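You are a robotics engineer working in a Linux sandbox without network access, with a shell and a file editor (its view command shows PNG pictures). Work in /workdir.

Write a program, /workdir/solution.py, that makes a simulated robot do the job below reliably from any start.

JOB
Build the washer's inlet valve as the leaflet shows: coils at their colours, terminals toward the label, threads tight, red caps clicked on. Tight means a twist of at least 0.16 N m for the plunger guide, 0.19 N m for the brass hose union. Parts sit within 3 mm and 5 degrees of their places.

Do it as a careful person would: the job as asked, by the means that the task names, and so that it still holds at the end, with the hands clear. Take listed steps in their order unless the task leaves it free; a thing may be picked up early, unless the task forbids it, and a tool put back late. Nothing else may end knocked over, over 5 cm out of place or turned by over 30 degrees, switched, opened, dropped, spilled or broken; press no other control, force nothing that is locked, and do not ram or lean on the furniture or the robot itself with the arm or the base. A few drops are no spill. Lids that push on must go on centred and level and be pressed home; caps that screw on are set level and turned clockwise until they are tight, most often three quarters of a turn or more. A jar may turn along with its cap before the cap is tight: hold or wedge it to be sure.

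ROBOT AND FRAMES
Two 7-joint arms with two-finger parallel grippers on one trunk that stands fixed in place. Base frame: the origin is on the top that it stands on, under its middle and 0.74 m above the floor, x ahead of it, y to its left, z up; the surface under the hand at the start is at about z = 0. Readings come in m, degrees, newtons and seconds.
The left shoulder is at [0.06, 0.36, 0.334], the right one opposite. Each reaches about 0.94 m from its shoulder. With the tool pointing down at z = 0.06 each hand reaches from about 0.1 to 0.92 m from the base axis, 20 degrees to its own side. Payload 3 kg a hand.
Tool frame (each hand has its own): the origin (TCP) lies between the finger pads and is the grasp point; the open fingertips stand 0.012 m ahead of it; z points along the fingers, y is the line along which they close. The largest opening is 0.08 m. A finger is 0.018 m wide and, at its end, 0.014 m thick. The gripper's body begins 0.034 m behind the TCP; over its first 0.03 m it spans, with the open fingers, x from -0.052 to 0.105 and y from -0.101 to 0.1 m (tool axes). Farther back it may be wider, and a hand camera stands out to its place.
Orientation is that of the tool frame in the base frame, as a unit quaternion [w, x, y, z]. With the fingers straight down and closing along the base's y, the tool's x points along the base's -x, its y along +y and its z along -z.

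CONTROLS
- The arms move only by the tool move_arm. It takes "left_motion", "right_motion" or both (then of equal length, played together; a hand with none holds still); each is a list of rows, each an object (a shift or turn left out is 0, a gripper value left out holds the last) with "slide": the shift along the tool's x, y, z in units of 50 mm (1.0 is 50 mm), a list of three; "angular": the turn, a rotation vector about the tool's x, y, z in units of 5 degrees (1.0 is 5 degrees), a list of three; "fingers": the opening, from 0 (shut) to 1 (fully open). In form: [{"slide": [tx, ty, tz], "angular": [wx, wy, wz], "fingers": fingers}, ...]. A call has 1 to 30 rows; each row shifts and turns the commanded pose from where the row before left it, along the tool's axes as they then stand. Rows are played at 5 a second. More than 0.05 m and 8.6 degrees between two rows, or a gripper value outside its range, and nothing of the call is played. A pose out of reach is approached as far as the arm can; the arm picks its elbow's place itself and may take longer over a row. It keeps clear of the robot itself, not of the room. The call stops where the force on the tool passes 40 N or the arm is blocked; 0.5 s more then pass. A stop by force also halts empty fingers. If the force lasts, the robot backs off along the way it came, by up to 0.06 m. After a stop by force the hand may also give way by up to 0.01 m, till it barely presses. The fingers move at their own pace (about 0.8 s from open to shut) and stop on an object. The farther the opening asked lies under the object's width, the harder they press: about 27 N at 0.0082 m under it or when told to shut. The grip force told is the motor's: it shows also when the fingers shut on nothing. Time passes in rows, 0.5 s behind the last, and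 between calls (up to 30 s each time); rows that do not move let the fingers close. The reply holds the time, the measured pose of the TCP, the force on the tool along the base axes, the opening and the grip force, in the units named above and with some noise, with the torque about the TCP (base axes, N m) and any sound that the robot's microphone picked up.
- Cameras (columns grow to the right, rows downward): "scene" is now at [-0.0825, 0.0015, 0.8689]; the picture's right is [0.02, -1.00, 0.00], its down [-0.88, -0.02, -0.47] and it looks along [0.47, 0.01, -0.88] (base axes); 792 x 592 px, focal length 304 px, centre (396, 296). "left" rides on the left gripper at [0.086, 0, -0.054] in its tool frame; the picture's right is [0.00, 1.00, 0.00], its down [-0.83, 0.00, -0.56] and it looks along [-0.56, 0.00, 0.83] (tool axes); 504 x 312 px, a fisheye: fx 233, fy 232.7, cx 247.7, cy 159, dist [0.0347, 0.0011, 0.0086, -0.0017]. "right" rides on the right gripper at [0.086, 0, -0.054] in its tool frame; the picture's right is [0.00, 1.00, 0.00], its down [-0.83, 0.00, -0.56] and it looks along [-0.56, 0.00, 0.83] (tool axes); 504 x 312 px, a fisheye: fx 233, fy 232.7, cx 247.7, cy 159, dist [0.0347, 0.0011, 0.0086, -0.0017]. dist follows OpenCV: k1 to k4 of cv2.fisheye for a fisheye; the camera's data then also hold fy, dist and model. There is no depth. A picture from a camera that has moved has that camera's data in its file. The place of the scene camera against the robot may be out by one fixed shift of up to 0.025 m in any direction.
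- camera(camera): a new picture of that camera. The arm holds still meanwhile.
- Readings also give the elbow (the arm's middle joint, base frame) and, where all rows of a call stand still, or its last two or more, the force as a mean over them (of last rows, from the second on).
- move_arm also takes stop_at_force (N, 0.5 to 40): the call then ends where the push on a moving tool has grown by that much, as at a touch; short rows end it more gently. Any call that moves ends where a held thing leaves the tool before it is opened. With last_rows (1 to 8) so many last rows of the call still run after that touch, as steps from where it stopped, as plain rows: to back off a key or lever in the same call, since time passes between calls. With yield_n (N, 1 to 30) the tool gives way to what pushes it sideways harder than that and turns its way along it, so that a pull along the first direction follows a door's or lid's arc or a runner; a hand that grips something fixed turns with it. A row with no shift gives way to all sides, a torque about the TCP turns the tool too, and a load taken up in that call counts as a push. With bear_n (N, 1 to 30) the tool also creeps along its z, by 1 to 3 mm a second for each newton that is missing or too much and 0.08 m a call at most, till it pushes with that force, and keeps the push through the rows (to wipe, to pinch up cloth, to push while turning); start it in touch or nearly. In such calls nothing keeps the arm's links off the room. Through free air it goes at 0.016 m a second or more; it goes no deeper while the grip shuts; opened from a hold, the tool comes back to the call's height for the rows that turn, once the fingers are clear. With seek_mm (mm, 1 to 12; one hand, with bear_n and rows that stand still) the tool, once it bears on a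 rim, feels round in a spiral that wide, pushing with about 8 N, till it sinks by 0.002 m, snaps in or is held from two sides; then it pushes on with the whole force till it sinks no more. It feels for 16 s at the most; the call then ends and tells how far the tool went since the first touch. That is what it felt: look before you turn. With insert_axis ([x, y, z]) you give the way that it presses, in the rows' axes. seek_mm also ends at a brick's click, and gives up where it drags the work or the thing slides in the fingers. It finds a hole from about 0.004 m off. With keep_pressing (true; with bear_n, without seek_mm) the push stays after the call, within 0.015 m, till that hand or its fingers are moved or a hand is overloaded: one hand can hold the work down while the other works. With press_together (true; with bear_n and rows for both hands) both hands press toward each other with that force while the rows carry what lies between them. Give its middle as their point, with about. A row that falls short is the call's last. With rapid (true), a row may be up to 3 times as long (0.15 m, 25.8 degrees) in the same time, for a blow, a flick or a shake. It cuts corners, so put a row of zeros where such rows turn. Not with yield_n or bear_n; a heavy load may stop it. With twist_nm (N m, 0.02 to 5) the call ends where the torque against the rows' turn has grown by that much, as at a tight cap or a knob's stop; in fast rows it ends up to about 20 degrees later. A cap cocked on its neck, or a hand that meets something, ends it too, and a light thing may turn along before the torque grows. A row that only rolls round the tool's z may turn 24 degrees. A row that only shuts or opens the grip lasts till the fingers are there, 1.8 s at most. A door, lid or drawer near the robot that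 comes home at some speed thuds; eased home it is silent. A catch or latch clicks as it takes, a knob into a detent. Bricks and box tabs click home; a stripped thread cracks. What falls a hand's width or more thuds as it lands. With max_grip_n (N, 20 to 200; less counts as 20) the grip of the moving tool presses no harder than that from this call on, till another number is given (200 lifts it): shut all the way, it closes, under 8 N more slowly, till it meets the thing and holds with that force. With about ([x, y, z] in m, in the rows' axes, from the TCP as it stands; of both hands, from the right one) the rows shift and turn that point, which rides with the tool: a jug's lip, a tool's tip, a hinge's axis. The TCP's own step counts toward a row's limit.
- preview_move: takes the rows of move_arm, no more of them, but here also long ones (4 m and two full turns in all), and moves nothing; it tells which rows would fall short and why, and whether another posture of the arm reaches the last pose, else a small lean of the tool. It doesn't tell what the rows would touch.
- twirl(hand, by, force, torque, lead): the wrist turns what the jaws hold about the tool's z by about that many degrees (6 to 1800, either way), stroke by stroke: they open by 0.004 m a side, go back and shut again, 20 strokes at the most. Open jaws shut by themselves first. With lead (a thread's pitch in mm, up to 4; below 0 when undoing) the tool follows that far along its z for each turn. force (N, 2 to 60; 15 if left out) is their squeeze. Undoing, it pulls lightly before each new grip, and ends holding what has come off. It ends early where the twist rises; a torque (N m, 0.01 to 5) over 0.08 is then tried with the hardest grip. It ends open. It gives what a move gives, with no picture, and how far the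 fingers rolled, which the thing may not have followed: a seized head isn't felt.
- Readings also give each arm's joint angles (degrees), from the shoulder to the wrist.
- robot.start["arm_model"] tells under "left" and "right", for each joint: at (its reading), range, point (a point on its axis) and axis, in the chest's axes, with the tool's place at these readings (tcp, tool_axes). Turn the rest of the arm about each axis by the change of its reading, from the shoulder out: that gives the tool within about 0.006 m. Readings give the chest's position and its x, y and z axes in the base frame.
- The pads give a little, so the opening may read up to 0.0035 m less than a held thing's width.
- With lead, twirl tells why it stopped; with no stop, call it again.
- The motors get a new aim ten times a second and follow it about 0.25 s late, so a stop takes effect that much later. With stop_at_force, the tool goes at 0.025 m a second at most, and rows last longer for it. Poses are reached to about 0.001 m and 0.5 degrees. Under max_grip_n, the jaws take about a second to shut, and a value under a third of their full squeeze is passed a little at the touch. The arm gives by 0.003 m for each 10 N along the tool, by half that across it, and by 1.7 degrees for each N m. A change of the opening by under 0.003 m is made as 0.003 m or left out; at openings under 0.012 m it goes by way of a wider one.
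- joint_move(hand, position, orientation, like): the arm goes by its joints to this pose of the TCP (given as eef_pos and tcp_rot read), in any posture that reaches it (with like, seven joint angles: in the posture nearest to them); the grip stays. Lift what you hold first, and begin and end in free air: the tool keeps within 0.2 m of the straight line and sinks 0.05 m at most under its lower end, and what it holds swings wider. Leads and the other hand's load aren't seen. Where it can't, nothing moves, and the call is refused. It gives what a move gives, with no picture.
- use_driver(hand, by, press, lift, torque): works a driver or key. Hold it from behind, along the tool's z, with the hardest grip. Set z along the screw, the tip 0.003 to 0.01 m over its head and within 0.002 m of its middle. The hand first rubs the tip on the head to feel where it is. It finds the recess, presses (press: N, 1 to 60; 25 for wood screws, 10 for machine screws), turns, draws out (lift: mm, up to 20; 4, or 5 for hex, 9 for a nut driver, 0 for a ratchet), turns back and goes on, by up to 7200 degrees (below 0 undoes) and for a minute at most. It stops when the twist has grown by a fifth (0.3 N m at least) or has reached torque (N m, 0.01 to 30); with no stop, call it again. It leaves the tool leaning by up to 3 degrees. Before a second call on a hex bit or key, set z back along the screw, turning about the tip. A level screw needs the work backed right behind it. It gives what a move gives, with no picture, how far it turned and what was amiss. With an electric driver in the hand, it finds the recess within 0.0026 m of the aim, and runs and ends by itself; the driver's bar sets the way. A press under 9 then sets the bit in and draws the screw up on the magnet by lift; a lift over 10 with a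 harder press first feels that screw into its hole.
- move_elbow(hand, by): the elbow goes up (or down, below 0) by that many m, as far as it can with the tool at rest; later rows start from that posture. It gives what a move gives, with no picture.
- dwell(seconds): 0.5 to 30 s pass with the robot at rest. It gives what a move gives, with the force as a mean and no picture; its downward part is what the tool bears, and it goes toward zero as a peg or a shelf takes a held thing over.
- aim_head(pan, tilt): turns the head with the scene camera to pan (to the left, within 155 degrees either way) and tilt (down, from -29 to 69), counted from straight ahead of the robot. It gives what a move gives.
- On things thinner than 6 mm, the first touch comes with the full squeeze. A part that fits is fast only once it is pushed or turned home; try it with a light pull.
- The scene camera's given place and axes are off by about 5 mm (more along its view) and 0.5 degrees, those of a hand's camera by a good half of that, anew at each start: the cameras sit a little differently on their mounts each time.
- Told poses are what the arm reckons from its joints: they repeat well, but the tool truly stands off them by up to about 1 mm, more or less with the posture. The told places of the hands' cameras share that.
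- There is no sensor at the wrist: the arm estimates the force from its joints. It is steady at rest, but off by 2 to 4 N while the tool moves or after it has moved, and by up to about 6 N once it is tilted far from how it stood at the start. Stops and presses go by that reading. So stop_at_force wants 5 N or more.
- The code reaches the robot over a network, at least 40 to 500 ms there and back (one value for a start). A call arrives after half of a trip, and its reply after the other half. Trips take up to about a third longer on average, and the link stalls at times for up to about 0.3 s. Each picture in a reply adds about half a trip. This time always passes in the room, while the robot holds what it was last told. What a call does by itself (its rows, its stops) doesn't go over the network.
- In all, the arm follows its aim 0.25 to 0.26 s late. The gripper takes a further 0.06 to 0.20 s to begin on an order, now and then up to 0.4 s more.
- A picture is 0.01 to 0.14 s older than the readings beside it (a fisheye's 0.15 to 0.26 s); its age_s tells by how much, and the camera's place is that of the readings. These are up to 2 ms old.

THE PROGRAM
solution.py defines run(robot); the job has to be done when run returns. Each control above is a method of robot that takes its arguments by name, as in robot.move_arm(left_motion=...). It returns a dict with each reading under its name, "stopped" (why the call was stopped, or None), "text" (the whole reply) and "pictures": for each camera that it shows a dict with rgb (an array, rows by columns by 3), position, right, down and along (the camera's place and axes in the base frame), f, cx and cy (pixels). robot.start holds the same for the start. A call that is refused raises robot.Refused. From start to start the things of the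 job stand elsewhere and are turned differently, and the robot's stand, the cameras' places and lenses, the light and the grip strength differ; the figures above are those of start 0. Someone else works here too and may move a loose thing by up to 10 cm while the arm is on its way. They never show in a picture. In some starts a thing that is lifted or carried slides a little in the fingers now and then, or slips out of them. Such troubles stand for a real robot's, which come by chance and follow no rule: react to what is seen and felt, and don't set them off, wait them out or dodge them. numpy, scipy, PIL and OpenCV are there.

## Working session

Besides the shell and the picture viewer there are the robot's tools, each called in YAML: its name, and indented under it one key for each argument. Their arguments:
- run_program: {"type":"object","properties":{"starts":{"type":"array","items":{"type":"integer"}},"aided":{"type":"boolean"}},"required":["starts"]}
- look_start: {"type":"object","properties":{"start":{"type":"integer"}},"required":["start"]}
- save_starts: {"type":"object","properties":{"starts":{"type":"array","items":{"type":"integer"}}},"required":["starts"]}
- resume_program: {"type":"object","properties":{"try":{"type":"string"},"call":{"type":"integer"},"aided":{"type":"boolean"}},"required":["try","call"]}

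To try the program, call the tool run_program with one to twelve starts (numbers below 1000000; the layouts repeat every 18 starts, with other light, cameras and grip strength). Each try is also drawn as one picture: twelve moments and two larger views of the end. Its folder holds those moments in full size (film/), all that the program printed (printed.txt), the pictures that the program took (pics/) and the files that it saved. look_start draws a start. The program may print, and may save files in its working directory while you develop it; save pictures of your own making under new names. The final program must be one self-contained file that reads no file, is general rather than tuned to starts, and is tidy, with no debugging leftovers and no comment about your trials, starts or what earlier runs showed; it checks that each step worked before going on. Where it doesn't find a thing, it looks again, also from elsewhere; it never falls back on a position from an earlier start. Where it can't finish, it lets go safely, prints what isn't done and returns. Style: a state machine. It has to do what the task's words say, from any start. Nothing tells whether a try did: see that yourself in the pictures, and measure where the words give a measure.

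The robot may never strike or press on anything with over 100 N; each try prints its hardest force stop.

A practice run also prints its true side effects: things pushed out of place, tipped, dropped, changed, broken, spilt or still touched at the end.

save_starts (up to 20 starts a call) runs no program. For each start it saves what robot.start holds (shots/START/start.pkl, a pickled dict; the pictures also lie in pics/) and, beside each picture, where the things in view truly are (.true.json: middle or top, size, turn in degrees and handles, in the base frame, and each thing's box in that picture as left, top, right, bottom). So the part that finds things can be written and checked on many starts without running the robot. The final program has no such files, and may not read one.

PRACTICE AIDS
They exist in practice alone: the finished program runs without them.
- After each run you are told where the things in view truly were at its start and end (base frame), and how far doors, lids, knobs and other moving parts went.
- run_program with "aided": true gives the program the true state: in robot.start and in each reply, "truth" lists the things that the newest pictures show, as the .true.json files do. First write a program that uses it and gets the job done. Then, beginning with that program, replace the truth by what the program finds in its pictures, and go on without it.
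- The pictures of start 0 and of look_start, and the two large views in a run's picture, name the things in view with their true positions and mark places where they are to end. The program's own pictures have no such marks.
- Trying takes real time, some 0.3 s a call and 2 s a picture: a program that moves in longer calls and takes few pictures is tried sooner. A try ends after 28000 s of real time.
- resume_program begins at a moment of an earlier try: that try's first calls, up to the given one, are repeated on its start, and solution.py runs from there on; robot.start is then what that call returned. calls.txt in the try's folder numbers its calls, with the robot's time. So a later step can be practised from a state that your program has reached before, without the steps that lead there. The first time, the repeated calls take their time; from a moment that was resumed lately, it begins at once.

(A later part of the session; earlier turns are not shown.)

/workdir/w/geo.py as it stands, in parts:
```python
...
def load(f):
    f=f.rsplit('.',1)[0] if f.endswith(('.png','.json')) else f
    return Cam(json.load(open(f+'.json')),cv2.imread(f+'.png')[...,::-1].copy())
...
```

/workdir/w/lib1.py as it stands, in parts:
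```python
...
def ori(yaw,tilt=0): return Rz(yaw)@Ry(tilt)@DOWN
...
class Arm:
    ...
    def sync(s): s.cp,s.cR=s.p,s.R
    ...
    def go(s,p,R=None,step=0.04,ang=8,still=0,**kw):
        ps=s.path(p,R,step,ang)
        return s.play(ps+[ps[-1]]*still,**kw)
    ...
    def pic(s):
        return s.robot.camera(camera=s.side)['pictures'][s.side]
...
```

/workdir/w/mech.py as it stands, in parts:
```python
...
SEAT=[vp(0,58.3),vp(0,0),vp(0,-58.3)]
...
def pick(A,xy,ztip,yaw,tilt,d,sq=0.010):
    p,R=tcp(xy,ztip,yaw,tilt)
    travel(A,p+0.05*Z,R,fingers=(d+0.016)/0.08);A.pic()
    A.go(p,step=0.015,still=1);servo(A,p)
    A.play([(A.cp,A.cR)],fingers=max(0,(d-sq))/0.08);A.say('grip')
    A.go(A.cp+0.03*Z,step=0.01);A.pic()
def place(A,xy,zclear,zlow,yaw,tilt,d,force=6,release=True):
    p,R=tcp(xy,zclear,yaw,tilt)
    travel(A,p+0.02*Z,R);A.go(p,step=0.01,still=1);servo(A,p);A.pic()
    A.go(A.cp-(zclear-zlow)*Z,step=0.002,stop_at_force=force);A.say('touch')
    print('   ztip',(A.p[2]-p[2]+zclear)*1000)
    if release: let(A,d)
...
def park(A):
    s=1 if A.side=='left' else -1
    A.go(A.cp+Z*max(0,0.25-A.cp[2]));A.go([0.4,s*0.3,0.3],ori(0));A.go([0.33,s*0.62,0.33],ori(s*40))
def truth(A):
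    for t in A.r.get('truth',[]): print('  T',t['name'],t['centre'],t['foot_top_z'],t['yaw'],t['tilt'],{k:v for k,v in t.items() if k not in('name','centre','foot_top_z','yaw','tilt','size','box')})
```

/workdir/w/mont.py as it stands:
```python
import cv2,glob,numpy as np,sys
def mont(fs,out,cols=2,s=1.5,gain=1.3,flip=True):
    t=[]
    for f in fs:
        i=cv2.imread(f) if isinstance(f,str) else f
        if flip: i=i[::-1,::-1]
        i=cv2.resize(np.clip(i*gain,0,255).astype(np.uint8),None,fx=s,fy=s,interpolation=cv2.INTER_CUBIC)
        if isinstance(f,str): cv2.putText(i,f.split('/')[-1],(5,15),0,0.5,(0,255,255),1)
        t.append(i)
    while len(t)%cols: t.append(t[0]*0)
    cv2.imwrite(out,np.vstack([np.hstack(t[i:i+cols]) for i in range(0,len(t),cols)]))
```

View /workdir/w/a.png

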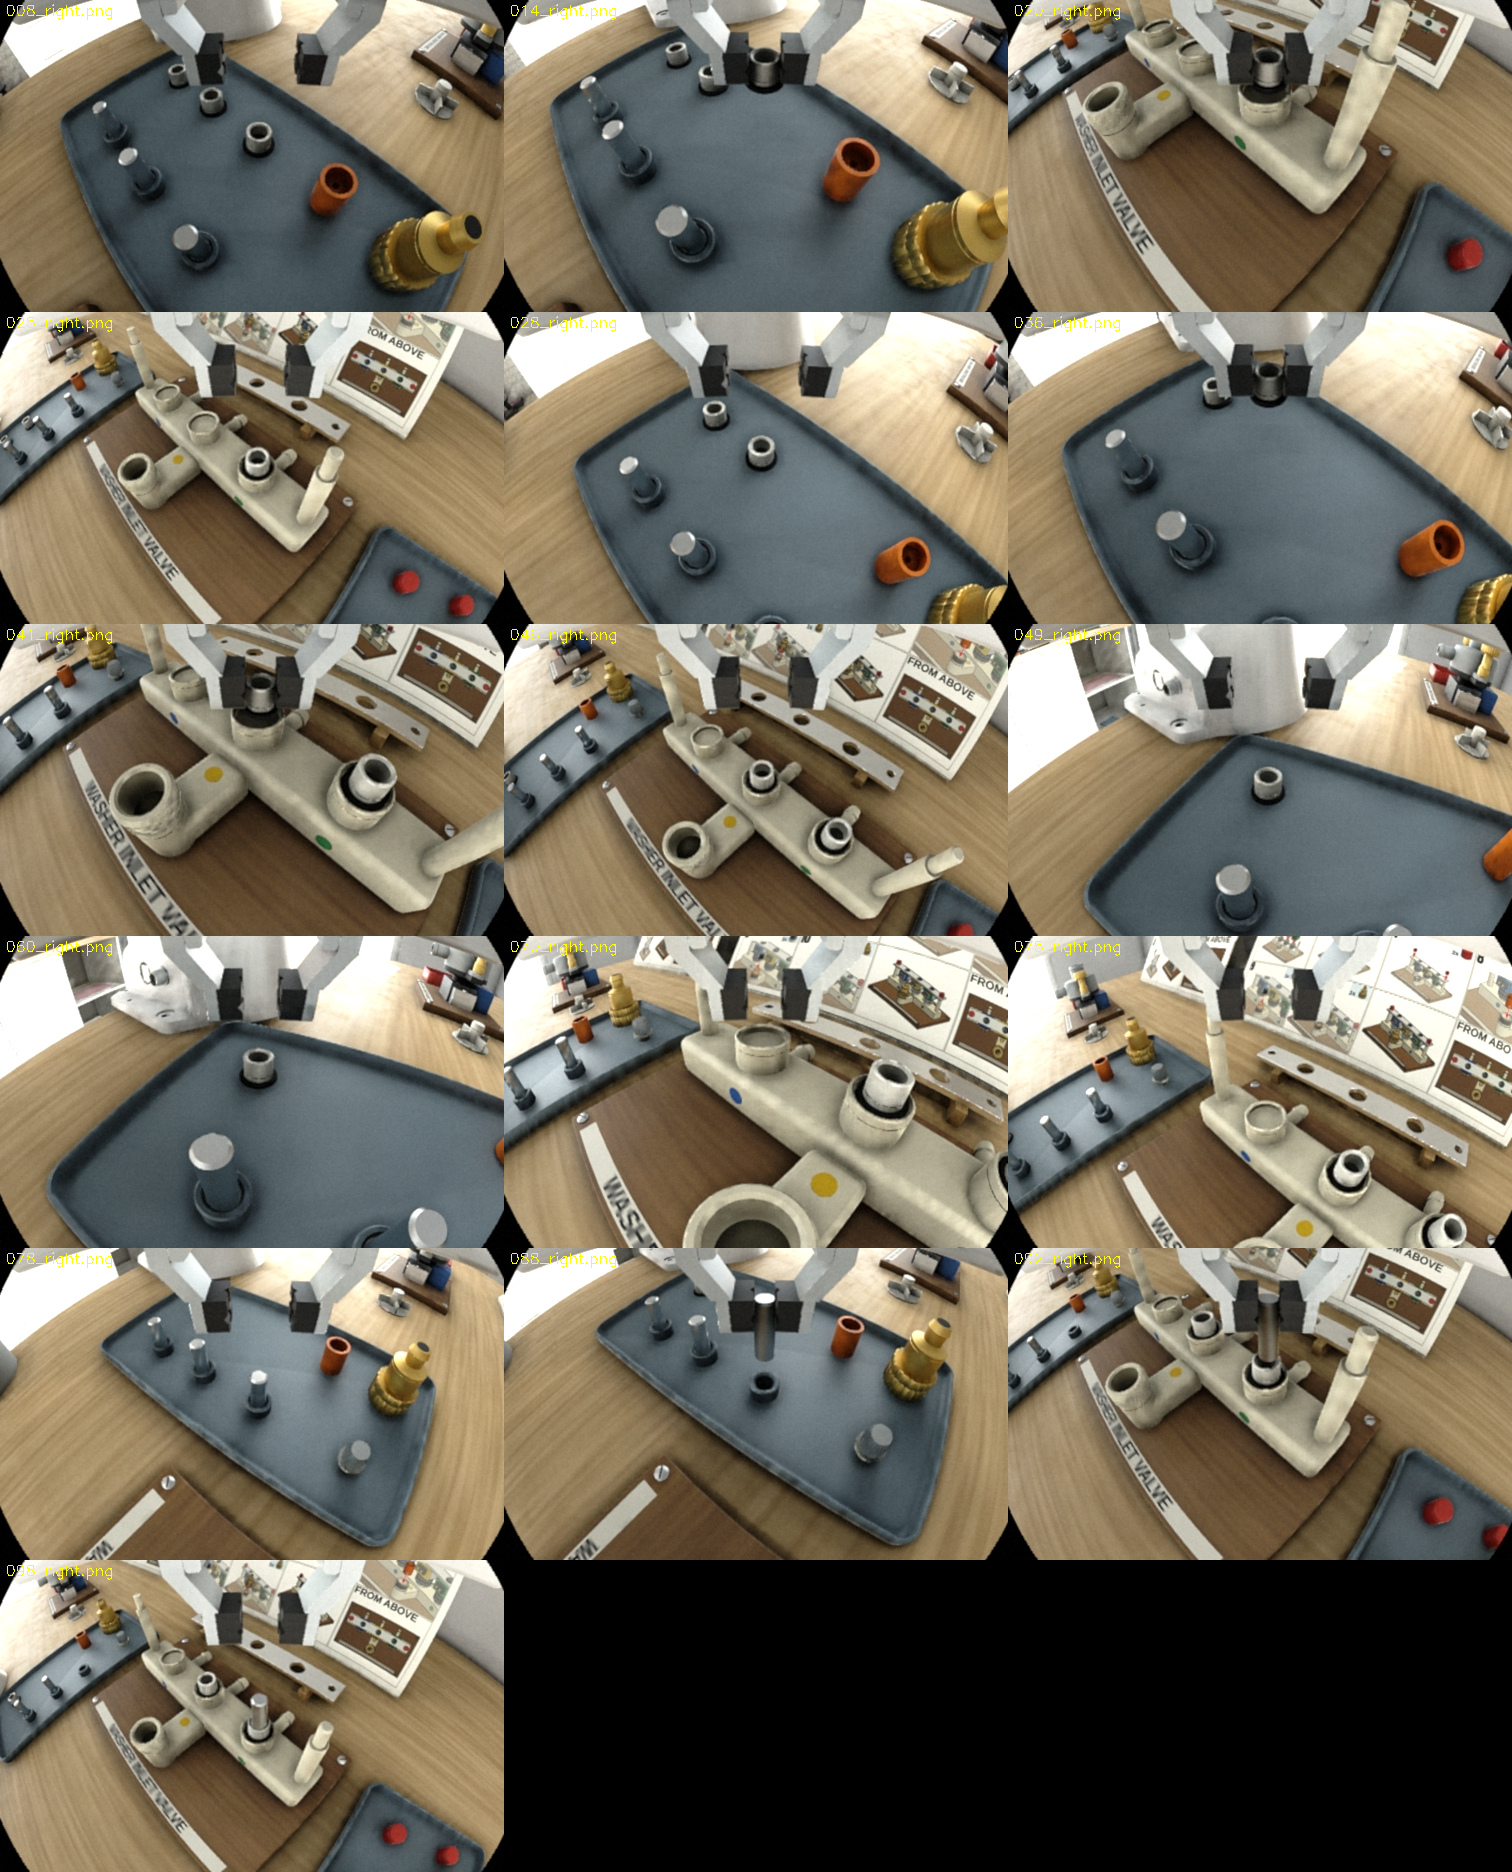

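```bash
cd /workdir; ls; ls w runs; cat w/lib1.py; cat w/mech.py; cat w/show.sh
```

```text
pics
runs
shots
solution.py
start0
w
runs:
002_start1
003_start9
004_start9
005_start9
006_start9
007_start9
008_start0
008_start15
009_start9
010_start9

w:
a.png
b.png
ba0.py
c.png
d.png
geo.py
lf0.png
lf1.png
lf2.png
lf_all.png
lib0.py
lib1.py
mech.py
mont.py
ov0.png
ov1.png
ov2.png
show.sh
import numpy as np, cv2, pickle
from scipy.spatial.transform import Rotation as Rot
np.set_printoptions(suppress=True,precision=4,linewidth=160)
DOWN=np.array([[-1.,0,0],[0,1,0],[0,0,-1]])
def q2R(q): return Rot.from_quat([q[1],q[2],q[3],q[0]]).as_matrix()
def Rz(d): return Rot.from_euler('z',d,degrees=True).as_matrix()
def Ry(d): return Rot.from_euler('y',d,degrees=True).as_matrix()
def ori(yaw,tilt=0): return Rz(yaw)@Ry(tilt)@DOWN
Z=np.array([0,0,1.])
class Arm:
    def __init__(s,robot,side):
        s.robot=robot;s.side=side;s.r=robot.start;s.sync()
    @property
    def p(s): return np.array(s.r[s.side+'_eef_pos'])
    @property
    def R(s): return q2R(s.r[s.side+'_tcp_rot'])
    @property
    def F(s): return np.array(s.r[s.side+'_wrist_force'])
    @property
    def w(s): return s.r[s.side+'_gripper_width']
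    def sync(s): s.cp,s.cR=s.p,s.R
    def path(s,p,R=None,step=0.04,ang=8,p0=None,R0=None):
        p0=s.cp if p0 is None else p0;R0=s.cR if R0 is None else R0
        R=R0 if R is None else R;p=np.array(p,float)
        rv=Rot.from_matrix(R0.T@R).as_rotvec()
        n=max(1,int(np.ceil(np.linalg.norm(p-p0)/step)),int(np.ceil(np.degrees(np.linalg.norm(rv))/ang)))
        return [(p0+(p-p0)*i/n,R0@Rot.from_rotvec(rv*i/n).as_matrix()) for i in range(1,n+1)]
    def play(s,poses,fingers=None,**kw):
        rows=[]
        for p,R in poses:
            row=dict(slide=(s.cR.T@(p-s.cp)/0.05).tolist(),angular=(np.degrees(Rot.from_matrix(s.cR.T@R).as_rotvec())/5).tolist())
            if fingers is not None: row['fingers']=fingers
            rows.append(row);s.cp,s.cR=np.array(p),R
        for i in range(0,len(rows),30):
            s.r=s.robot.move_arm(**{s.side+'_motion':rows[i:i+30]},**kw)
            if s.r['stopped']: s.sync();break
        return s.r
    def go(s,p,R=None,step=0.04,ang=8,still=0,**kw):
        ps=s.path(p,R,step,ang)
        return s.play(ps+[ps[-1]]*still,**kw)
    def err(s,p=None):
        return (s.p-(s.cp if p is None else p))*1000,np.degrees(Rot.from_matrix(s.R@s.cR.T).as_rotvec())
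    def pic(s):
        return s.robot.camera(camera=s.side)['pictures'][s.side]
    def say(s,tag):
        r=s.r;print(tag,'t',r['time'],'p',s.p*1000,'e',np.round(s.err()[0],1),np.round(s.err()[1],1),'F',s.F,'T',r[s.side+'_torque'],'w',s.w,r[s.side+'_grasp_force'],(r['stopped'] or '')[:70],{k:v for k,v in r.items() if not k.startswith(('left_','right_','chest','head','stopped','left j','right j')) and k not in('text','time','stopped','pictures','truth')})
V=np.array([0.3661,0.0003,0]);VR=Rz(0.2)
def vp(x,y): return V+VR@np.array([x,y,0])/1000
SEAT=[vp(0,58.3),vp(0,0),vp(0,-58.3)]
def tcp(xy,ztip,yaw,tilt=0):
    t=np.radians(abs(tilt));R=ori(yaw,tilt)
    low=0.012*np.cos(t)+0.009*np.sin(t)
    p=np.array([xy[0],xy[1],ztip+low])
    h=R[:,2].copy();h[2]=0
    return p-h*0.0035,R
def servo(A,p,tol=0.3,n=5):
    for i in range(n):
        e=(p-A.p);e[2]=0
        if np.linalg.norm(e)*1000<tol: break
        A.go(A.cp+e*0.8,still=1)
    print('   servo',i,np.round((A.p-p)*1000,1))
def travel(A,p,R,h=0.17,**kw):
    a=A.cp.copy();a[2]=max(a[2],h);b=np.array(p);b[2]=max(b[2],h)
    ps=A.path(a);ps+=A.path(b,R,p0=a);ps+=A.path(p,R,p0=b,R0=R)
    A.play(ps,**kw)
    if np.linalg.norm(A.p-p)>0.003: print('SHORT',A.r['text'][:300]);A.say('short');raise SystemExit
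def pick(A,xy,ztip,yaw,tilt,d,sq=0.010):
    p,R=tcp(xy,ztip,yaw,tilt)
    travel(A,p+0.05*Z,R,fingers=(d+0.016)/0.08);A.pic()
    A.go(p,step=0.015,still=1);servo(A,p)
    A.play([(A.cp,A.cR)],fingers=max(0,(d-sq))/0.08);A.say('grip')
    A.go(A.cp+0.03*Z,step=0.01);A.pic()
def place(A,xy,zclear,zlow,yaw,tilt,d,force=6,release=True):
    p,R=tcp(xy,zclear,yaw,tilt)
    travel(A,p+0.02*Z,R);A.go(p,step=0.01,still=1);servo(A,p);A.pic()
    A.go(A.cp-(zclear-zlow)*Z,step=0.002,stop_at_force=force);A.say('touch')
    print('   ztip',(A.p[2]-p[2]+zclear)*1000)
    if release: let(A,d)
def let(A,d):
    A.play([(A.cp,A.cR)],fingers=(d+0.006)/0.08);A.say('open')
    A.go(A.cp+0.06*Z,step=0.015);A.pic()
def park(A):
    s=1 if A.side=='left' else -1
    A.go(A.cp+Z*max(0,0.25-A.cp[2]));A.go([0.4,s*0.3,0.3],ori(0));A.go([0.33,s*0.62,0.33],ori(s*40))
def truth(A):
    for t in A.r.get('truth',[]): print('  T',t['name'],t['centre'],t['foot_top_z'],t['yaw'],t['tilt'],{k:v for k,v in t.items() if k not in('name','centre','foot_top_z','yaw','tilt','size','box')})
cd /workdir; f=$(ls -d runs/* | tail -1); echo $f; cut -c1-260 $f/printed.txt | head -${1:-100}; date;  python3 - <<F
import sys;sys.path.insert(0,'w')
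from mont import *
fs=sorted(glob.glob('$f/pics/0*t.png'))[2:]
if fs: mont(fs[-${2:-15}:],'w/a.png',cols=3,s=1)
F
```

```bash
cd /workdir; cat w/geo.py; cat w/mont.py; cat solution.py | tail -60; cat shots/9/*scene*.true.json | head -c 2500; ls shots/9 shots/9/pics
```

```text
import numpy as np, cv2, json, glob
from scipy.spatial.transform import Rotation as Rot
class Cam:
    def __init__(s,d,rgb=None):
        s.pos=np.array(d['position'],float)
        M=np.array([d['right'],d['down'],d['along']],float)
        u,_,v=np.linalg.svd(M); s.M=u@v
        s.fx=d['f'];s.fy=d.get('fy',d['f']);s.cx=d['cx'];s.cy=d['cy']
        s.k=np.array(d['dist']) if d.get('model')=='fisheye' else None
        s.rgb=rgb
    def proj(s,P):
        q=(np.asarray(P,float)-s.pos)@s.M.T
        if s.k is None:
            return np.stack([s.fx*q[...,0]/q[...,2]+s.cx,s.fy*q[...,1]/q[...,2]+s.cy],-1)
        r=np.hypot(q[...,0],q[...,1])+1e-12;t=np.arctan2(r,q[...,2]);t2=t*t
        d=t*(1+t2*(s.k[0]+t2*(s.k[1]+t2*(s.k[2]+t2*s.k[3]))))/r
        return np.stack([s.fx*q[...,0]*d+s.cx,s.fy*q[...,1]*d+s.cy],-1)
    def ray(s,uv):
        uv=np.asarray(uv,float)
        x=(uv[...,0]-s.cx)/s.fx;y=(uv[...,1]-s.cy)/s.fy
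        if s.k is None: d=np.stack([x,y,np.ones_like(x)],-1)
        else:
            r=np.hypot(x,y)+1e-12;t=r.copy()
            for _ in range(12):
                t2=t*t;t=r/(1+t2*(s.k[0]+t2*(s.k[1]+t2*(s.k[2]+t2*s.k[3]))))
            d=np.stack([x/r*np.sin(t),y/r*np.sin(t),np.cos(t)],-1)
        d=d@s.M
        return d/np.linalg.norm(d,axis=-1,keepdims=True)
    def onz(s,uv,z):
        d=s.ray(uv);return s.pos+d*((z-s.pos[2])/d[...,2])[...,None]
    def sample(s,P,img=None):
        uv=s.proj(P).astype(np.float32)
        return cv2.remap(s.rgb if img is None else img,uv[...,0],uv[...,1],cv2.INTER_CUBIC)
def load(f):
    f=f.rsplit('.',1)[0] if f.endswith(('.png','.json')) else f
    return Cam(json.load(open(f+'.json')),cv2.imread(f+'.png')[...,::-1].copy())
def tri(cams,uvs):
    A=np.zeros((3,3));b=np.zeros(3)
    for c,uv in zip(cams,uvs):
        d=c.ray(uv);Q=np.eye(3)-np.outer(d,d);A+=Q;b+=Q@c.pos
    p=np.linalg.solve(A,b)
    return p,[np.round(c.proj(p)-uv,1).tolist() for c,uv in zip(cams,uvs)]
import copy
def corr(c,x):
    c=copy.copy(c);c.pos=c.pos+c.M.T@x[:3];c.M=Rot.from_rotvec(x[3:6]).as_matrix().T@c.M
    return c
def plane(c,o,u,v,ur,vr,s=8,gain=1.6,grid=5,gamma=1.0):
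    """rectify onto plane o+a*u+b*v; ranges in mm; s px per mm"""
    a=np.arange(ur[0],ur[1],1/s);b=np.arange(vr[1],vr[0],-1/s)
    P=np.array(o)+a[None,:,None]*np.array(u)/1000+b[:,None,None]*np.array(v)/1000
    im=c.sample(P)
    im=(255*np.clip(im*gain/255,0,1)**gamma).astype(np.uint8)[...,::-1].copy()
    ov=im.copy()
    for t in range(int(np.ceil(ur[0]/grid))*grid,int(ur[1]),grid):
        x=int((t-ur[0])*s);cv2.line(ov,(x,0),(x,9999),(0,255,255) if t%10==0 else (255,255,0),1)
    for t in range(int(np.ceil(vr[0]/grid))*grid,int(vr[1]),grid):
        y=int((vr[1]-t)*s);cv2.line(ov,(0,y),(9999,y),(0,255,255) if t%10==0 else (255,255,0),1)
    im=cv2.addWeighted(im,0.8,ov,0.2,0)
    for t in range(int(np.ceil(ur[0]/10))*10,int(ur[1]),10): cv2.putText(im,str(t),(int((t-ur[0])*s),12),0,0.4,(0,255,255),1)
    for t in range(int(np.ceil(vr[0]/10))*10,int(vr[1]),10): cv2.putText(im,str(t),(0,int((vr[1]-t)*s)),0,0.4,(0,255,255),1)
    return im
def side(c,xy,ur,vr,**k):
    d=np.array(xy)-c.pos[:2];d/=np.linalg.norm(d)
    return plane(c,[xy[0],xy[1],0],[d[1],-d[0],0],[0,0,1],ur,vr,**k)
def top(c,p,r,**k): return plane(c,p,[0,-1,0],[1,0,0],(-r,r),(-r,r),**k)
def tile(ims,cols):
    h=max(i.shape[0] for i in ims);w=max(i.shape[1] for i in ims)
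    t=[np.pad(i,((0,h-i.shape[0]+2),(0,w-i.shape[1]+2),(0,0))) for i in ims]
    while len(t)%cols: t.append(t[0]*0)
    return np.vstack([np.hstack(t[i:i+cols]) for i in range(0,len(t),cols)])
import cv2,glob,numpy as np,sys
def mont(fs,out,cols=2,s=1.5,gain=1.3,flip=True):
    t=[]
    for f in fs:
        i=cv2.imread(f) if isinstance(f,str) else f
        if flip: i=i[::-1,::-1]
        i=cv2.resize(np.clip(i*gain,0,255).astype(np.uint8),None,fx=s,fy=s,interpolation=cv2.INTER_CUBIC)
        if isinstance(f,str): cv2.putText(i,f.split('/')[-1],(5,15),0,0.5,(0,255,255),1)
        t.append(i)
    while len(t)%cols: t.append(t[0]*0)
    cv2.imwrite(out,np.vstack([np.hstack(t[i:i+cols]) for i in range(0,len(t),cols)]))
    def err(s,p=None):
        return (s.p-(s.cp if p is None else p))*1000,np.degrees(Rot.from_matrix(s.R@s.cR.T).as_rotvec())
    def pic(s):
        return s.robot.camera(camera=s.side)['pictures'][s.side]
    def say(s,tag):
        r=s.r;print(tag,'t',r['time'],'p',s.p*1000,'e',np.round(s.err()[0],1),np.round(s.err()[1],1),'F',s.F,'T',r[s.side+'_torque'],'w',s.w,r[s.side+'_grasp_force'],(r['stopped'] or '')[:70],{k:v for k,v in r.items() if not k.startswith(('left_','right_','chest','head','stopped','left j','right j')) and k not in('text','time','stopped','pictures','truth')})
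V=np.array([0.3661,0.0003,0]);VR=Rz(0.2)
def vp(x,y): return V+VR@np.array([x,y,0])/1000
SEAT=[vp(0,58.3),vp(0,0),vp(0,-58.3)]
def tcp(xy,ztip,yaw,tilt=0):
    t=np.radians(abs(tilt));R=ori(yaw,tilt)
    low=0.012*np.cos(t)+0.009*np.sin(t)
    p=np.array([xy[0],xy[1],ztip+low])
    h=R[:,2].copy();h[2]=0
    return p-h*0.0035,R
def servo(A,p,tol=0.3,n=5):
    for i in range(n):
        e=(p-A.p);e[2]=0
        if np.linalg.norm(e)*1000<tol: break
        A.go(A.cp+e*0.8,still=1)
    print('   servo',i,np.round((A.p-p)*1000,1))
def travel(A,p,R,h=0.17,**kw):
    a=A.cp.copy();a[2]=max(a[2],h);b=np.array(p);b[2]=max(b[2],h)
    ps=A.path(a);ps+=A.path(b,R,p0=a);ps+=A.path(p,R,p0=b,R0=R)
    A.play(ps,**kw)
    if np.linalg.norm(A.p-p)>0.003: print('SHORT',A.r['text'][:300]);A.say('short');raise SystemExit
def pick(A,xy,ztip,yaw,tilt,d,sq=0.010):
    p,R=tcp(xy,ztip,yaw,tilt)
    travel(A,p+0.05*Z,R,fingers=(d+0.016)/0.08);A.pic()
    A.go(p,step=0.015,still=1);servo(A,p)
    A.play([(A.cp,A.cR)],fingers=max(0,(d-sq))/0.08);A.say('grip')
    A.go(A.cp+0.03*Z,step=0.01);A.pic()
def place(A,xy,zclear,zlow,yaw,tilt,d,force=6,release=True):
    p,R=tcp(xy,zclear,yaw,tilt)
    travel(A,p+0.02*Z,R);A.go(p,step=0.01,still=1);servo(A,p);A.pic()
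    A.go(A.cp-(zclear-zlow)*Z,step=0.002,stop_at_force=force);A.say('touch')
    print('   ztip',(A.p[2]-p[2]+zclear)*1000)
    if release: let(A,d)
def let(A,d):
    A.play([(A.cp,A.cR)],fingers=(d+0.006)/0.08);A.say('open')
    A.go(A.cp+0.06*Z,step=0.015);A.pic()
def park(A):
    s=1 if A.side=='left' else -1
    A.go(A.cp+Z*max(0,0.25-A.cp[2]));A.go([0.4,s*0.3,0.3],ori(0));A.go([0.33,s*0.62,0.33],ori(s*40))
def truth(A):
    for t in A.r.get('truth',[]): print('  T',t['name'],t['centre'],t['foot_top_z'],t['yaw'],t['tilt'],{k:v for k,v in t.items() if k not in('name','centre','foot_top_z','yaw','tilt','size','box')})
def run(robot):
    L=Arm(robot,'left');Rr=Arm(robot,'right')
    park(L)
    Rr.go([0.38,-0.1,0.25],ori(45))
    pick(Rr,(.2473,.2566),0.0095,140,0,0.0155,0.002)
    place(Rr,SEAT[2],0.0575,0.044,45,0,0.0155)
    pick(Rr,(.2013,.2534),0.0095,140,0,0.0155,0.003)
    place(Rr,SEAT[1],0.0575,0.044,45,0,0.0155)
    pick(Rr,(.1554,.2502),0.0095,120,-15,0.0155,0.0015)
    place(Rr,SEAT[0],0.0575,0.044,45,-15,0.0155)
    for k,xy in enumerate([(.2793,.1924),(.2292,.1888),(.1792,.1853)]):
        pick(Rr,xy,0.026,130,0,0.010)
        place(Rr,SEAT[2-k],0.084,0.064,45,0,0.010)
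    Rr.go(Rr.cp+0.05*Z);Rr.pic();Rr.go(Rr.cp)
shots/9:
pics
start.pkl

shots/9/pics:
000_left.json
000_left.png
000_left.true.json
000_right.json
000_right.png
000_right.true.json
000_scene.json
000_scene.png
000_scene.true.jsoncat: 'shots/9/*scene*.true.json': No such file or directory
```

View /workdir/shots/9/pics/000_scene.png

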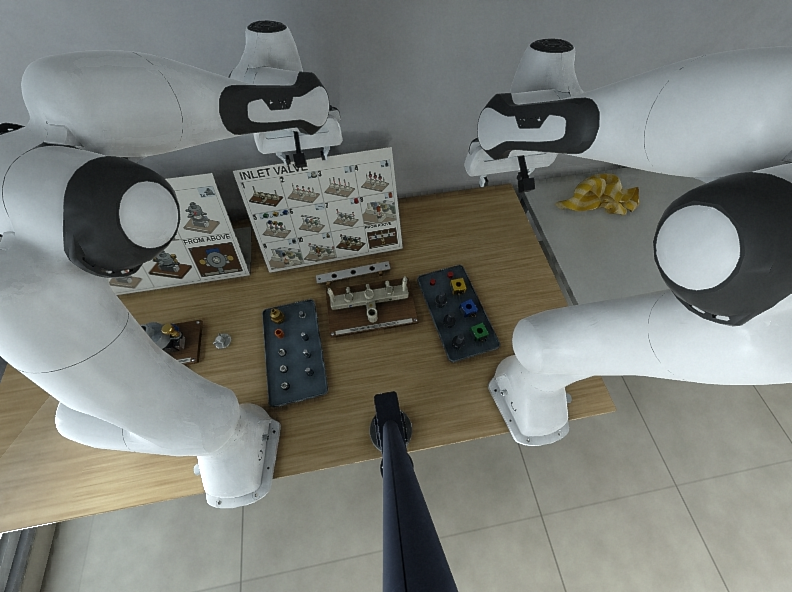

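```bash
cd /workdir; python3 - <<'F'
import json
for c in ['scene','left','right']:
    d=json.load(open(f'shots/9/pics/000_{c}.true.json'))
    print(c,type(d))
    for t in (d if isinstance(d,list) else d.get('things',d)): print('  ',t)
F
cat runs/010_start9/calls.txt | head -30; ls runs/010_start9 runs/010_start9/film
```

```text
scene <class 'dict'>
   {'name': 'rubber diaphragm', 'centre': [0.155, 0.25, 0.011], 'size': [0.02, 0.02, 0.014], 'yaw': 94.0, 'tilt': 0, 'foot_top_z': [0.004, 0.018], 'box': [282, 382, 290, 390]}
   {'name': 'blue coil', 'centre': [0.276, -0.274, 0.017], 'size': [0.036, 0.049, 0.026], 'yaw': -75.0, 'tilt': 0, 'foot_top_z': [0.004, 0.03], 'box': [459, 299, 478, 318]}
   {'name': 'rubber diaphragm', 'centre': [0.201, 0.253, 0.011], 'size': [0.02, 0.02, 0.014], 'yaw': 94.0, 'tilt': 0, 'foot_top_z': [0.004, 0.018], 'box': [280, 365, 288, 373]}
   {'name': 'yellow coil', 'centre': [0.351, -0.262, 0.017], 'size': [0.036, 0.049, 0.026], 'yaw': -89.0, 'tilt': 0, 'foot_top_z': [0.004, 0.03], 'box': [450, 278, 466, 296]}
   {'name': 'rubber diaphragm', 'centre': [0.247, 0.256, 0.011], 'size': [0.02, 0.02, 0.014], 'yaw': 94.0, 'tilt': 0, 'foot_top_z': [0.004, 0.018], 'box': [279, 349, 287, 357]}
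   {'name': 'green coil', 'centre': [0.201, -0.283, 0.017], 'size': [0.036, 0.049, 0.026], 'yaw': -79.0, 'tilt': 0, 'foot_top_z': [0.004, 0.03], 'box': [469, 323, 489, 343]}
   {'name': 'clamp bar', 'centre': [0.461, 0.037, 0.017], 'size': [0.224, 0.028, 0.005], 'yaw': -87.0, 'tilt': 0, 'foot_top_z': [0.014, 0.019], 'box': [316, 261, 390, 284]}
   {'name': 'flow limiter', 'centre': [0.299, 0.26, 0.017], 'size': [0.018, 0.018, 0.025], 'yaw': 94.0, 'tilt': 0, 'foot_top_z': [0.004, 0.029], 'box': [275, 329, 284, 339]}
   {'name': 'mesh strainer', 'centre': [0.349, 0.197, 0.015], 'size': [0.018, 0.018, 0.021], 'yaw': 94.0, 'tilt': 0, 'foot_top_z': [0.004, 0.025], 'box': [299, 311, 306, 318]}
   {'name': 'plunger guide', 'centre': [0.189, -0.218, 0.033], 'size': [0.034, 0.034, 0.057], 'yaw': 97.0, 'tilt': 0, 'foot_top_z': [0.004, 0.061], 'box': [452, 334, 465, 350]}
   {'name': 'plunger guide', 'centre': [0.254, -0.21, 0.033], 'size': [0.034, 0.034, 0.057], 'yaw': 97.0, 'tilt': 0, 'foot_top_z': [0.004, 0.061], 'box': [443, 312, 456, 328]}
   {'name': 'plunger guide', 'centre': [0.32, -0.202, 0.033], 'size': [0.034, 0.034, 0.057], 'yaw': 97.0, 'tilt': 0, 'foot_top_z': [0.004, 0.061], 'box': [435, 292, 447, 308]}
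   {'name': 'push cap', 'centre': [0.387, -0.193, 0.012], 'size': [0.016, 0.016, 0.015], 'yaw': 97.0, 'tilt': 0, 'foot_top_z': [0.004, 0.019], 'box': [430, 279, 436, 286]}
   {'name': 'push cap', 'centre': [0.403, -0.252, 0.012], 'size': [0.016, 0.016, 0.015], 'yaw': 97.0, 'tilt': 0, 'foot_top_z': [0.004, 0.019], 'box': [447, 272, 453, 279]}
   {'name': 'brass hose union', 'centre': [0.351, 0.263, 0.032], 'size': [0.035, 0.035, 0.056], 'yaw': 94.0, 'tilt': 0, 'foot_top_z': [0.004, 0.06], 'box': [270, 309, 285, 324]}
   {'name': 'inlet valve leaflet', 'centre': [0.619, 0.085, 0.133], 'size': [0.42, 0.193, 0.265], 'yaw': -88.0, 'tilt': 0, 'foot_top_z': [0.0, 0.265], 'box': [233, 147, 403, 272]}
left <class 'dict'>
   {'name': 'rubber diaphragm', 'centre': [0.155, 0.25, 0.011], 'size': [0.02, 0.02, 0.014], 'yaw': 94.0, 'tilt': 0, 'foot_top_z': [0.004, 0.018]}
   {'name': 'blue coil', 'centre': [0.276, -0.274, 0.017], 'size': [0.036, 0.049, 0.026], 'yaw': -75.0, 'tilt': 0, 'foot_top_z': [0.004, 0.03]}
   {'name': 'rubber diaphragm', 'centre': [0.201, 0.253, 0.011], 'size': [0.02, 0.02, 0.014], 'yaw': 94.0, 'tilt': 0, 'foot_top_z': [0.004, 0.018]}
   {'name': 'yellow coil', 'centre': [0.351, -0.262, 0.017], 'size': [0.036, 0.049, 0.026], 'yaw': -89.0, 'tilt': 0, 'foot_top_z': [0.004, 0.03], 'box': [20, -67, 32, -54]}
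   {'name': 'rubber diaphragm', 'centre': [0.247, 0.256, 0.011], 'size': [0.02, 0.02, 0.014], 'yaw': 94.0, 'tilt': 0, 'foot_top_z': [0.004, 0.018]}
   {'name': 'green coil', 'centre': [0.201, -0.283, 0.017], 'size': [0.036, 0.049, 0.026], 'yaw': -79.0, 'tilt': 0, 'foot_top_z': [0.004, 0.03]}
   {'name': 'clamp bar', 'centre': [0.461, 0.037, 0.017], 'size': [0.224, 0.028, 0.005], 'yaw': -87.0, 'tilt': 0, 'foot_top_z': [0.014, 0.019], 'box': [103, -72, 283, -24]}
   {'name': 'flow limiter', 'centre': [0.299, 0.26, 0.017], 'size': [0.018, 0.018, 0.025], 'yaw': 94.0, 'tilt': 0, 'foot_top_z': [0.004, 0.029]}
   {'name': 'mesh strainer', 'centre': [0.349, 0.197, 0.015], 'size': [0.018, 0.018, 0.021], 'yaw': 94.0, 'tilt': 0, 'foot_top_z': [0.004, 0.025]}
   {'name': 'plunger guide', 'centre': [0.189, -0.218, 0.033], 'size': [0.034, 0.034, 0.057], 'yaw': 97.0, 'tilt': 0, 'foot_top_z': [0.004, 0.061]}
   {'name': 'plunger guide', 'centre': [0.254, -0.21, 0.033], 'size': [0.034, 0.034, 0.057], 'yaw': 97.0, 'tilt': 0, 'foot_top_z': [0.004, 0.061]}
   {'name': 'plunger guide', 'centre': [0.32, -0.202, 0.033], 'size': [0.034, 0.034, 0.057], 'yaw': 97.0, 'tilt': 0, 'foot_top_z': [0.004, 0.061]}
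   {'name': 'push cap', 'centre': [0.387, -0.193, 0.012], 'size': [0.016, 0.016, 0.015], 'yaw': 97.0, 'tilt': 0, 'foot_top_z': [0.004, 0.019], 'box': [32, -76, 61, -49]}
   {'name': 'push cap', 'centre': [0.403, -0.252, 0.012], 'size': [0.016, 0.016, 0.015], 'yaw': 97.0, 'tilt': 0, 'foot_top_z': [0.004, 0.019], 'box': [9, -55, 36, -28]}
   {'name': 'brass hose union', 'centre': [0.351, 0.263, 0.032], 'size': [0.035, 0.035, 0.056], 'yaw': 94.0, 'tilt': 0, 'foot_top_z': [0.004, 0.06], 'box': [354, -108, 374, -99]}
   {'name': 'inlet valve leaflet', 'centre': [0.619, 0.085, 0.133], 'size': [0.42, 0.193, 0.265], 'yaw': -88.0, 'tilt': 0, 'foot_top_z': [0.0, 0.265], 'box': [-7, 26, 487, 221]}
right <class 'dict'>
   {'name': 'rubber diaphragm', 'centre': [0.155, 0.25, 0.011], 'size': [0.02, 0.02, 0.014], 'yaw': 94.0, 'tilt': 0, 'foot_top_z': [0.004, 0.018]}
   {'name': 'blue coil', 'centre': [0.276, -0.274, 0.017], 'size': [0.036, 0.049, 0.026], 'yaw': -75.0, 'tilt': 0, 'foot_top_z': [0.004, 0.03], 'box': [292, -85, 336, -39]}
   {'name': 'rubber diaphragm', 'centre': [0.201, 0.253, 0.011], 'size': [0.02, 0.02, 0.014], 'yaw': 94.0, 'tilt': 0, 'foot_top_z': [0.004, 0.018]}
   {'name': 'yellow coil', 'centre': [0.351, -0.262, 0.017], 'size': [0.036, 0.049, 0.026], 'yaw': -89.0, 'tilt': 0, 'foot_top_z': [0.004, 0.03], 'box': [299, -31, 340, 11]}
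   {'name': 'rubber diaphragm', 'centre': [0.247, 0.256, 0.011], 'size': [0.02, 0.02, 0.014], 'yaw': 94.0, 'tilt': 0, 'foot_top_z': [0.004, 0.018]}
   {'name': 'green coil', 'centre': [0.201, -0.283, 0.017], 'size': [0.036, 0.049, 0.026], 'yaw': -79.0, 'tilt': 0, 'foot_top_z': [0.004, 0.03], 'box': [288, -119, 332, -89]}
   {'name': 'clamp bar', 'centre': [0.461, 0.037, 0.017], 'size': [0.224, 0.028, 0.005], 'yaw': -87.0, 'tilt': 0, 'foot_top_z': [0.014, 0.019], 'box': [410, 65, 497, 105]}
   {'name': 'flow limiter', 'centre': [0.299, 0.26, 0.017], 'size': [0.018, 0.018, 0.025], 'yaw': 94.0, 'tilt': 0, 'foot_top_z': [0.004, 0.029]}
   {'name': 'mesh strainer', 'centre': [0.349, 0.197, 0.015], 'size': [0.018, 0.018, 0.021], 'yaw': 94.0, 'tilt': 0, 'foot_top_z': [0.004, 0.025], 'box': [511, 43, 515, 49]}
   {'name': 'plunger guide', 'centre': [0.189, -0.218, 0.033], 'size': [0.034, 0.034, 0.057], 'yaw': 97.0, 'tilt': 0, 'foot_top_z': [0.004, 0.061], 'box': [337, -112, 368, -95]}
   {'name': 'plunger guide', 'centre': [0.254, -0.21, 0.033], 'size': [0.034, 0.034, 0.057], 'yaw': 97.0, 'tilt': 0, 'foot_top_z': [0.004, 0.061], 'box': [334, -95, 392, -48]}
   {'name': 'plunger guide', 'centre': [0.32, -0.202, 0.033], 'size': [0.034, 0.034, 0.057], 'yaw': 97.0, 'tilt': 0, 'foot_top_z': [0.004, 0.061], 'box': [342, -43, 389, -6]}
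   {'name': 'push cap', 'centre': [0.387, -0.193, 0.012], 'size': [0.016, 0.016, 0.015], 'yaw': 97.0, 'tilt': 0, 'foot_top_z': [0.004, 0.019], 'box': [353, 14, 370, 28]}
   {'name': 'push cap', 'centre': [0.403, -0.252, 0.012], 'size': [0.016, 0.016, 0.015], 'yaw': 97.0, 'tilt': 0, 'foot_top_z': [0.004, 0.019], 'box': [315, 21, 330, 33]}
   {'name': 'brass hose union', 'centre': [0.351, 0.263, 0.032], 'size': [0.035, 0.035, 0.056], 'yaw': 94.0, 'tilt': 0, 'foot_top_z': [0.004, 0.06]}
   {'name': 'inlet valve leaflet', 'centre': [0.619, 0.085, 0.133], 'size': [0.42, 0.193, 0.265], 'yaw': -88.0, 'tilt': 0, 'foot_top_z': [0.0, 0.265], 'box': [343, 99, 526, 312]}
1 0.9 s move_arm
2 3.4 s move_arm
3 6.1 s move_arm
4 8.6 s move_arm
5 13.2 s move_arm
6 13.7 s camera
7 15.7 s move_arm
8 17.0 s move_arm
9 18.3 s move_arm
10 19.8 s move_arm
11 20.1 s camera
12 24.8 s move_arm
13 26.5 s move_arm
14 27.8 s move_arm
15 29.0 s move_arm
16 29.4 s camera
17 31.5 s move_arm
18 32.8 s move_arm
19 34.5 s move_arm
20 34.8 s camera
21 39.5 s move_arm
22 39.8 s camera
23 41.9 s move_arm
24 43.2 s move_arm
25 44.5 s move_arm
26 45.8 s move_arm
27 47.4 s move_arm
28 48.9 s move_arm
29 49.3 s camera
30 54.0 s move_arm
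runs/010_start9:
calls.txt
film
film.png
pics
printed.txt
solution.py

runs/010_start9/film:
00_0s.png
01_13s.png
02_31s.png
03_44s.png
04_67s.png
05_77s.png
06_94s.png
07_108s.png
08_126s.png
09_144s.png
10_174s.png
11_188s.png
```

```bash
cd /workdir; cat w/lib1.py w/mech.py > solution.py; cat >> solution.py <<'F'
def run(robot):
    L=Arm(robot,'left');Rr=Arm(robot,'right')
    park(L)
    Rr.go([0.38,-0.1,0.25],ori(45))
    pick(Rr,(.2473,.2566),0.0085,140,0,0.0155,0.003)
    place(Rr,SEAT[2],0.0565,0.044,45,0,0.0155)
    pick(Rr,(.2013,.2534),0.0085,140,0,0.0155,0.003)
    place(Rr,SEAT[1],0.0565,0.044,45,0,0.0155)
    pick(Rr,(.1554,.2502),0.0085,120,-15,0.0155,0.003)
    place(Rr,SEAT[0],0.0565,0.044,45,-15,0.0155)
    for k,xy in enumerate([(.2793,.1924),(.2292,.1888),(.1792,.1853)]):
        pick(Rr,xy,0.026,130,0,0.010)
        place(Rr,SEAT[2-k],0.084,0.064,45,0,0.010)
    Rr.go(Rr.cp+0.05*Z);Rr.pic();Rr.go(Rr.cp)
    park(Rr)
    L.sync();L.go([0.38,0.1,0.25],ori(-45))
    print('RESUME HERE')
    pick(L,(.320,-.202),0.040,-130,0,0.015)
    place(L,SEAT[0],0.125,0.07,-45,0,0.015,force=8,release=False)
    L.pic();truth(L)
    r=robot.twirl(hand='left',by=720,force=15,torque=0.25,lead=2.0);print(r['text']);L.r=r;L.sync()
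    L.pic();L.go(L.cp+0.06*Z);L.pic();L.go(L.cp)
F
```

```text
(no output)
```

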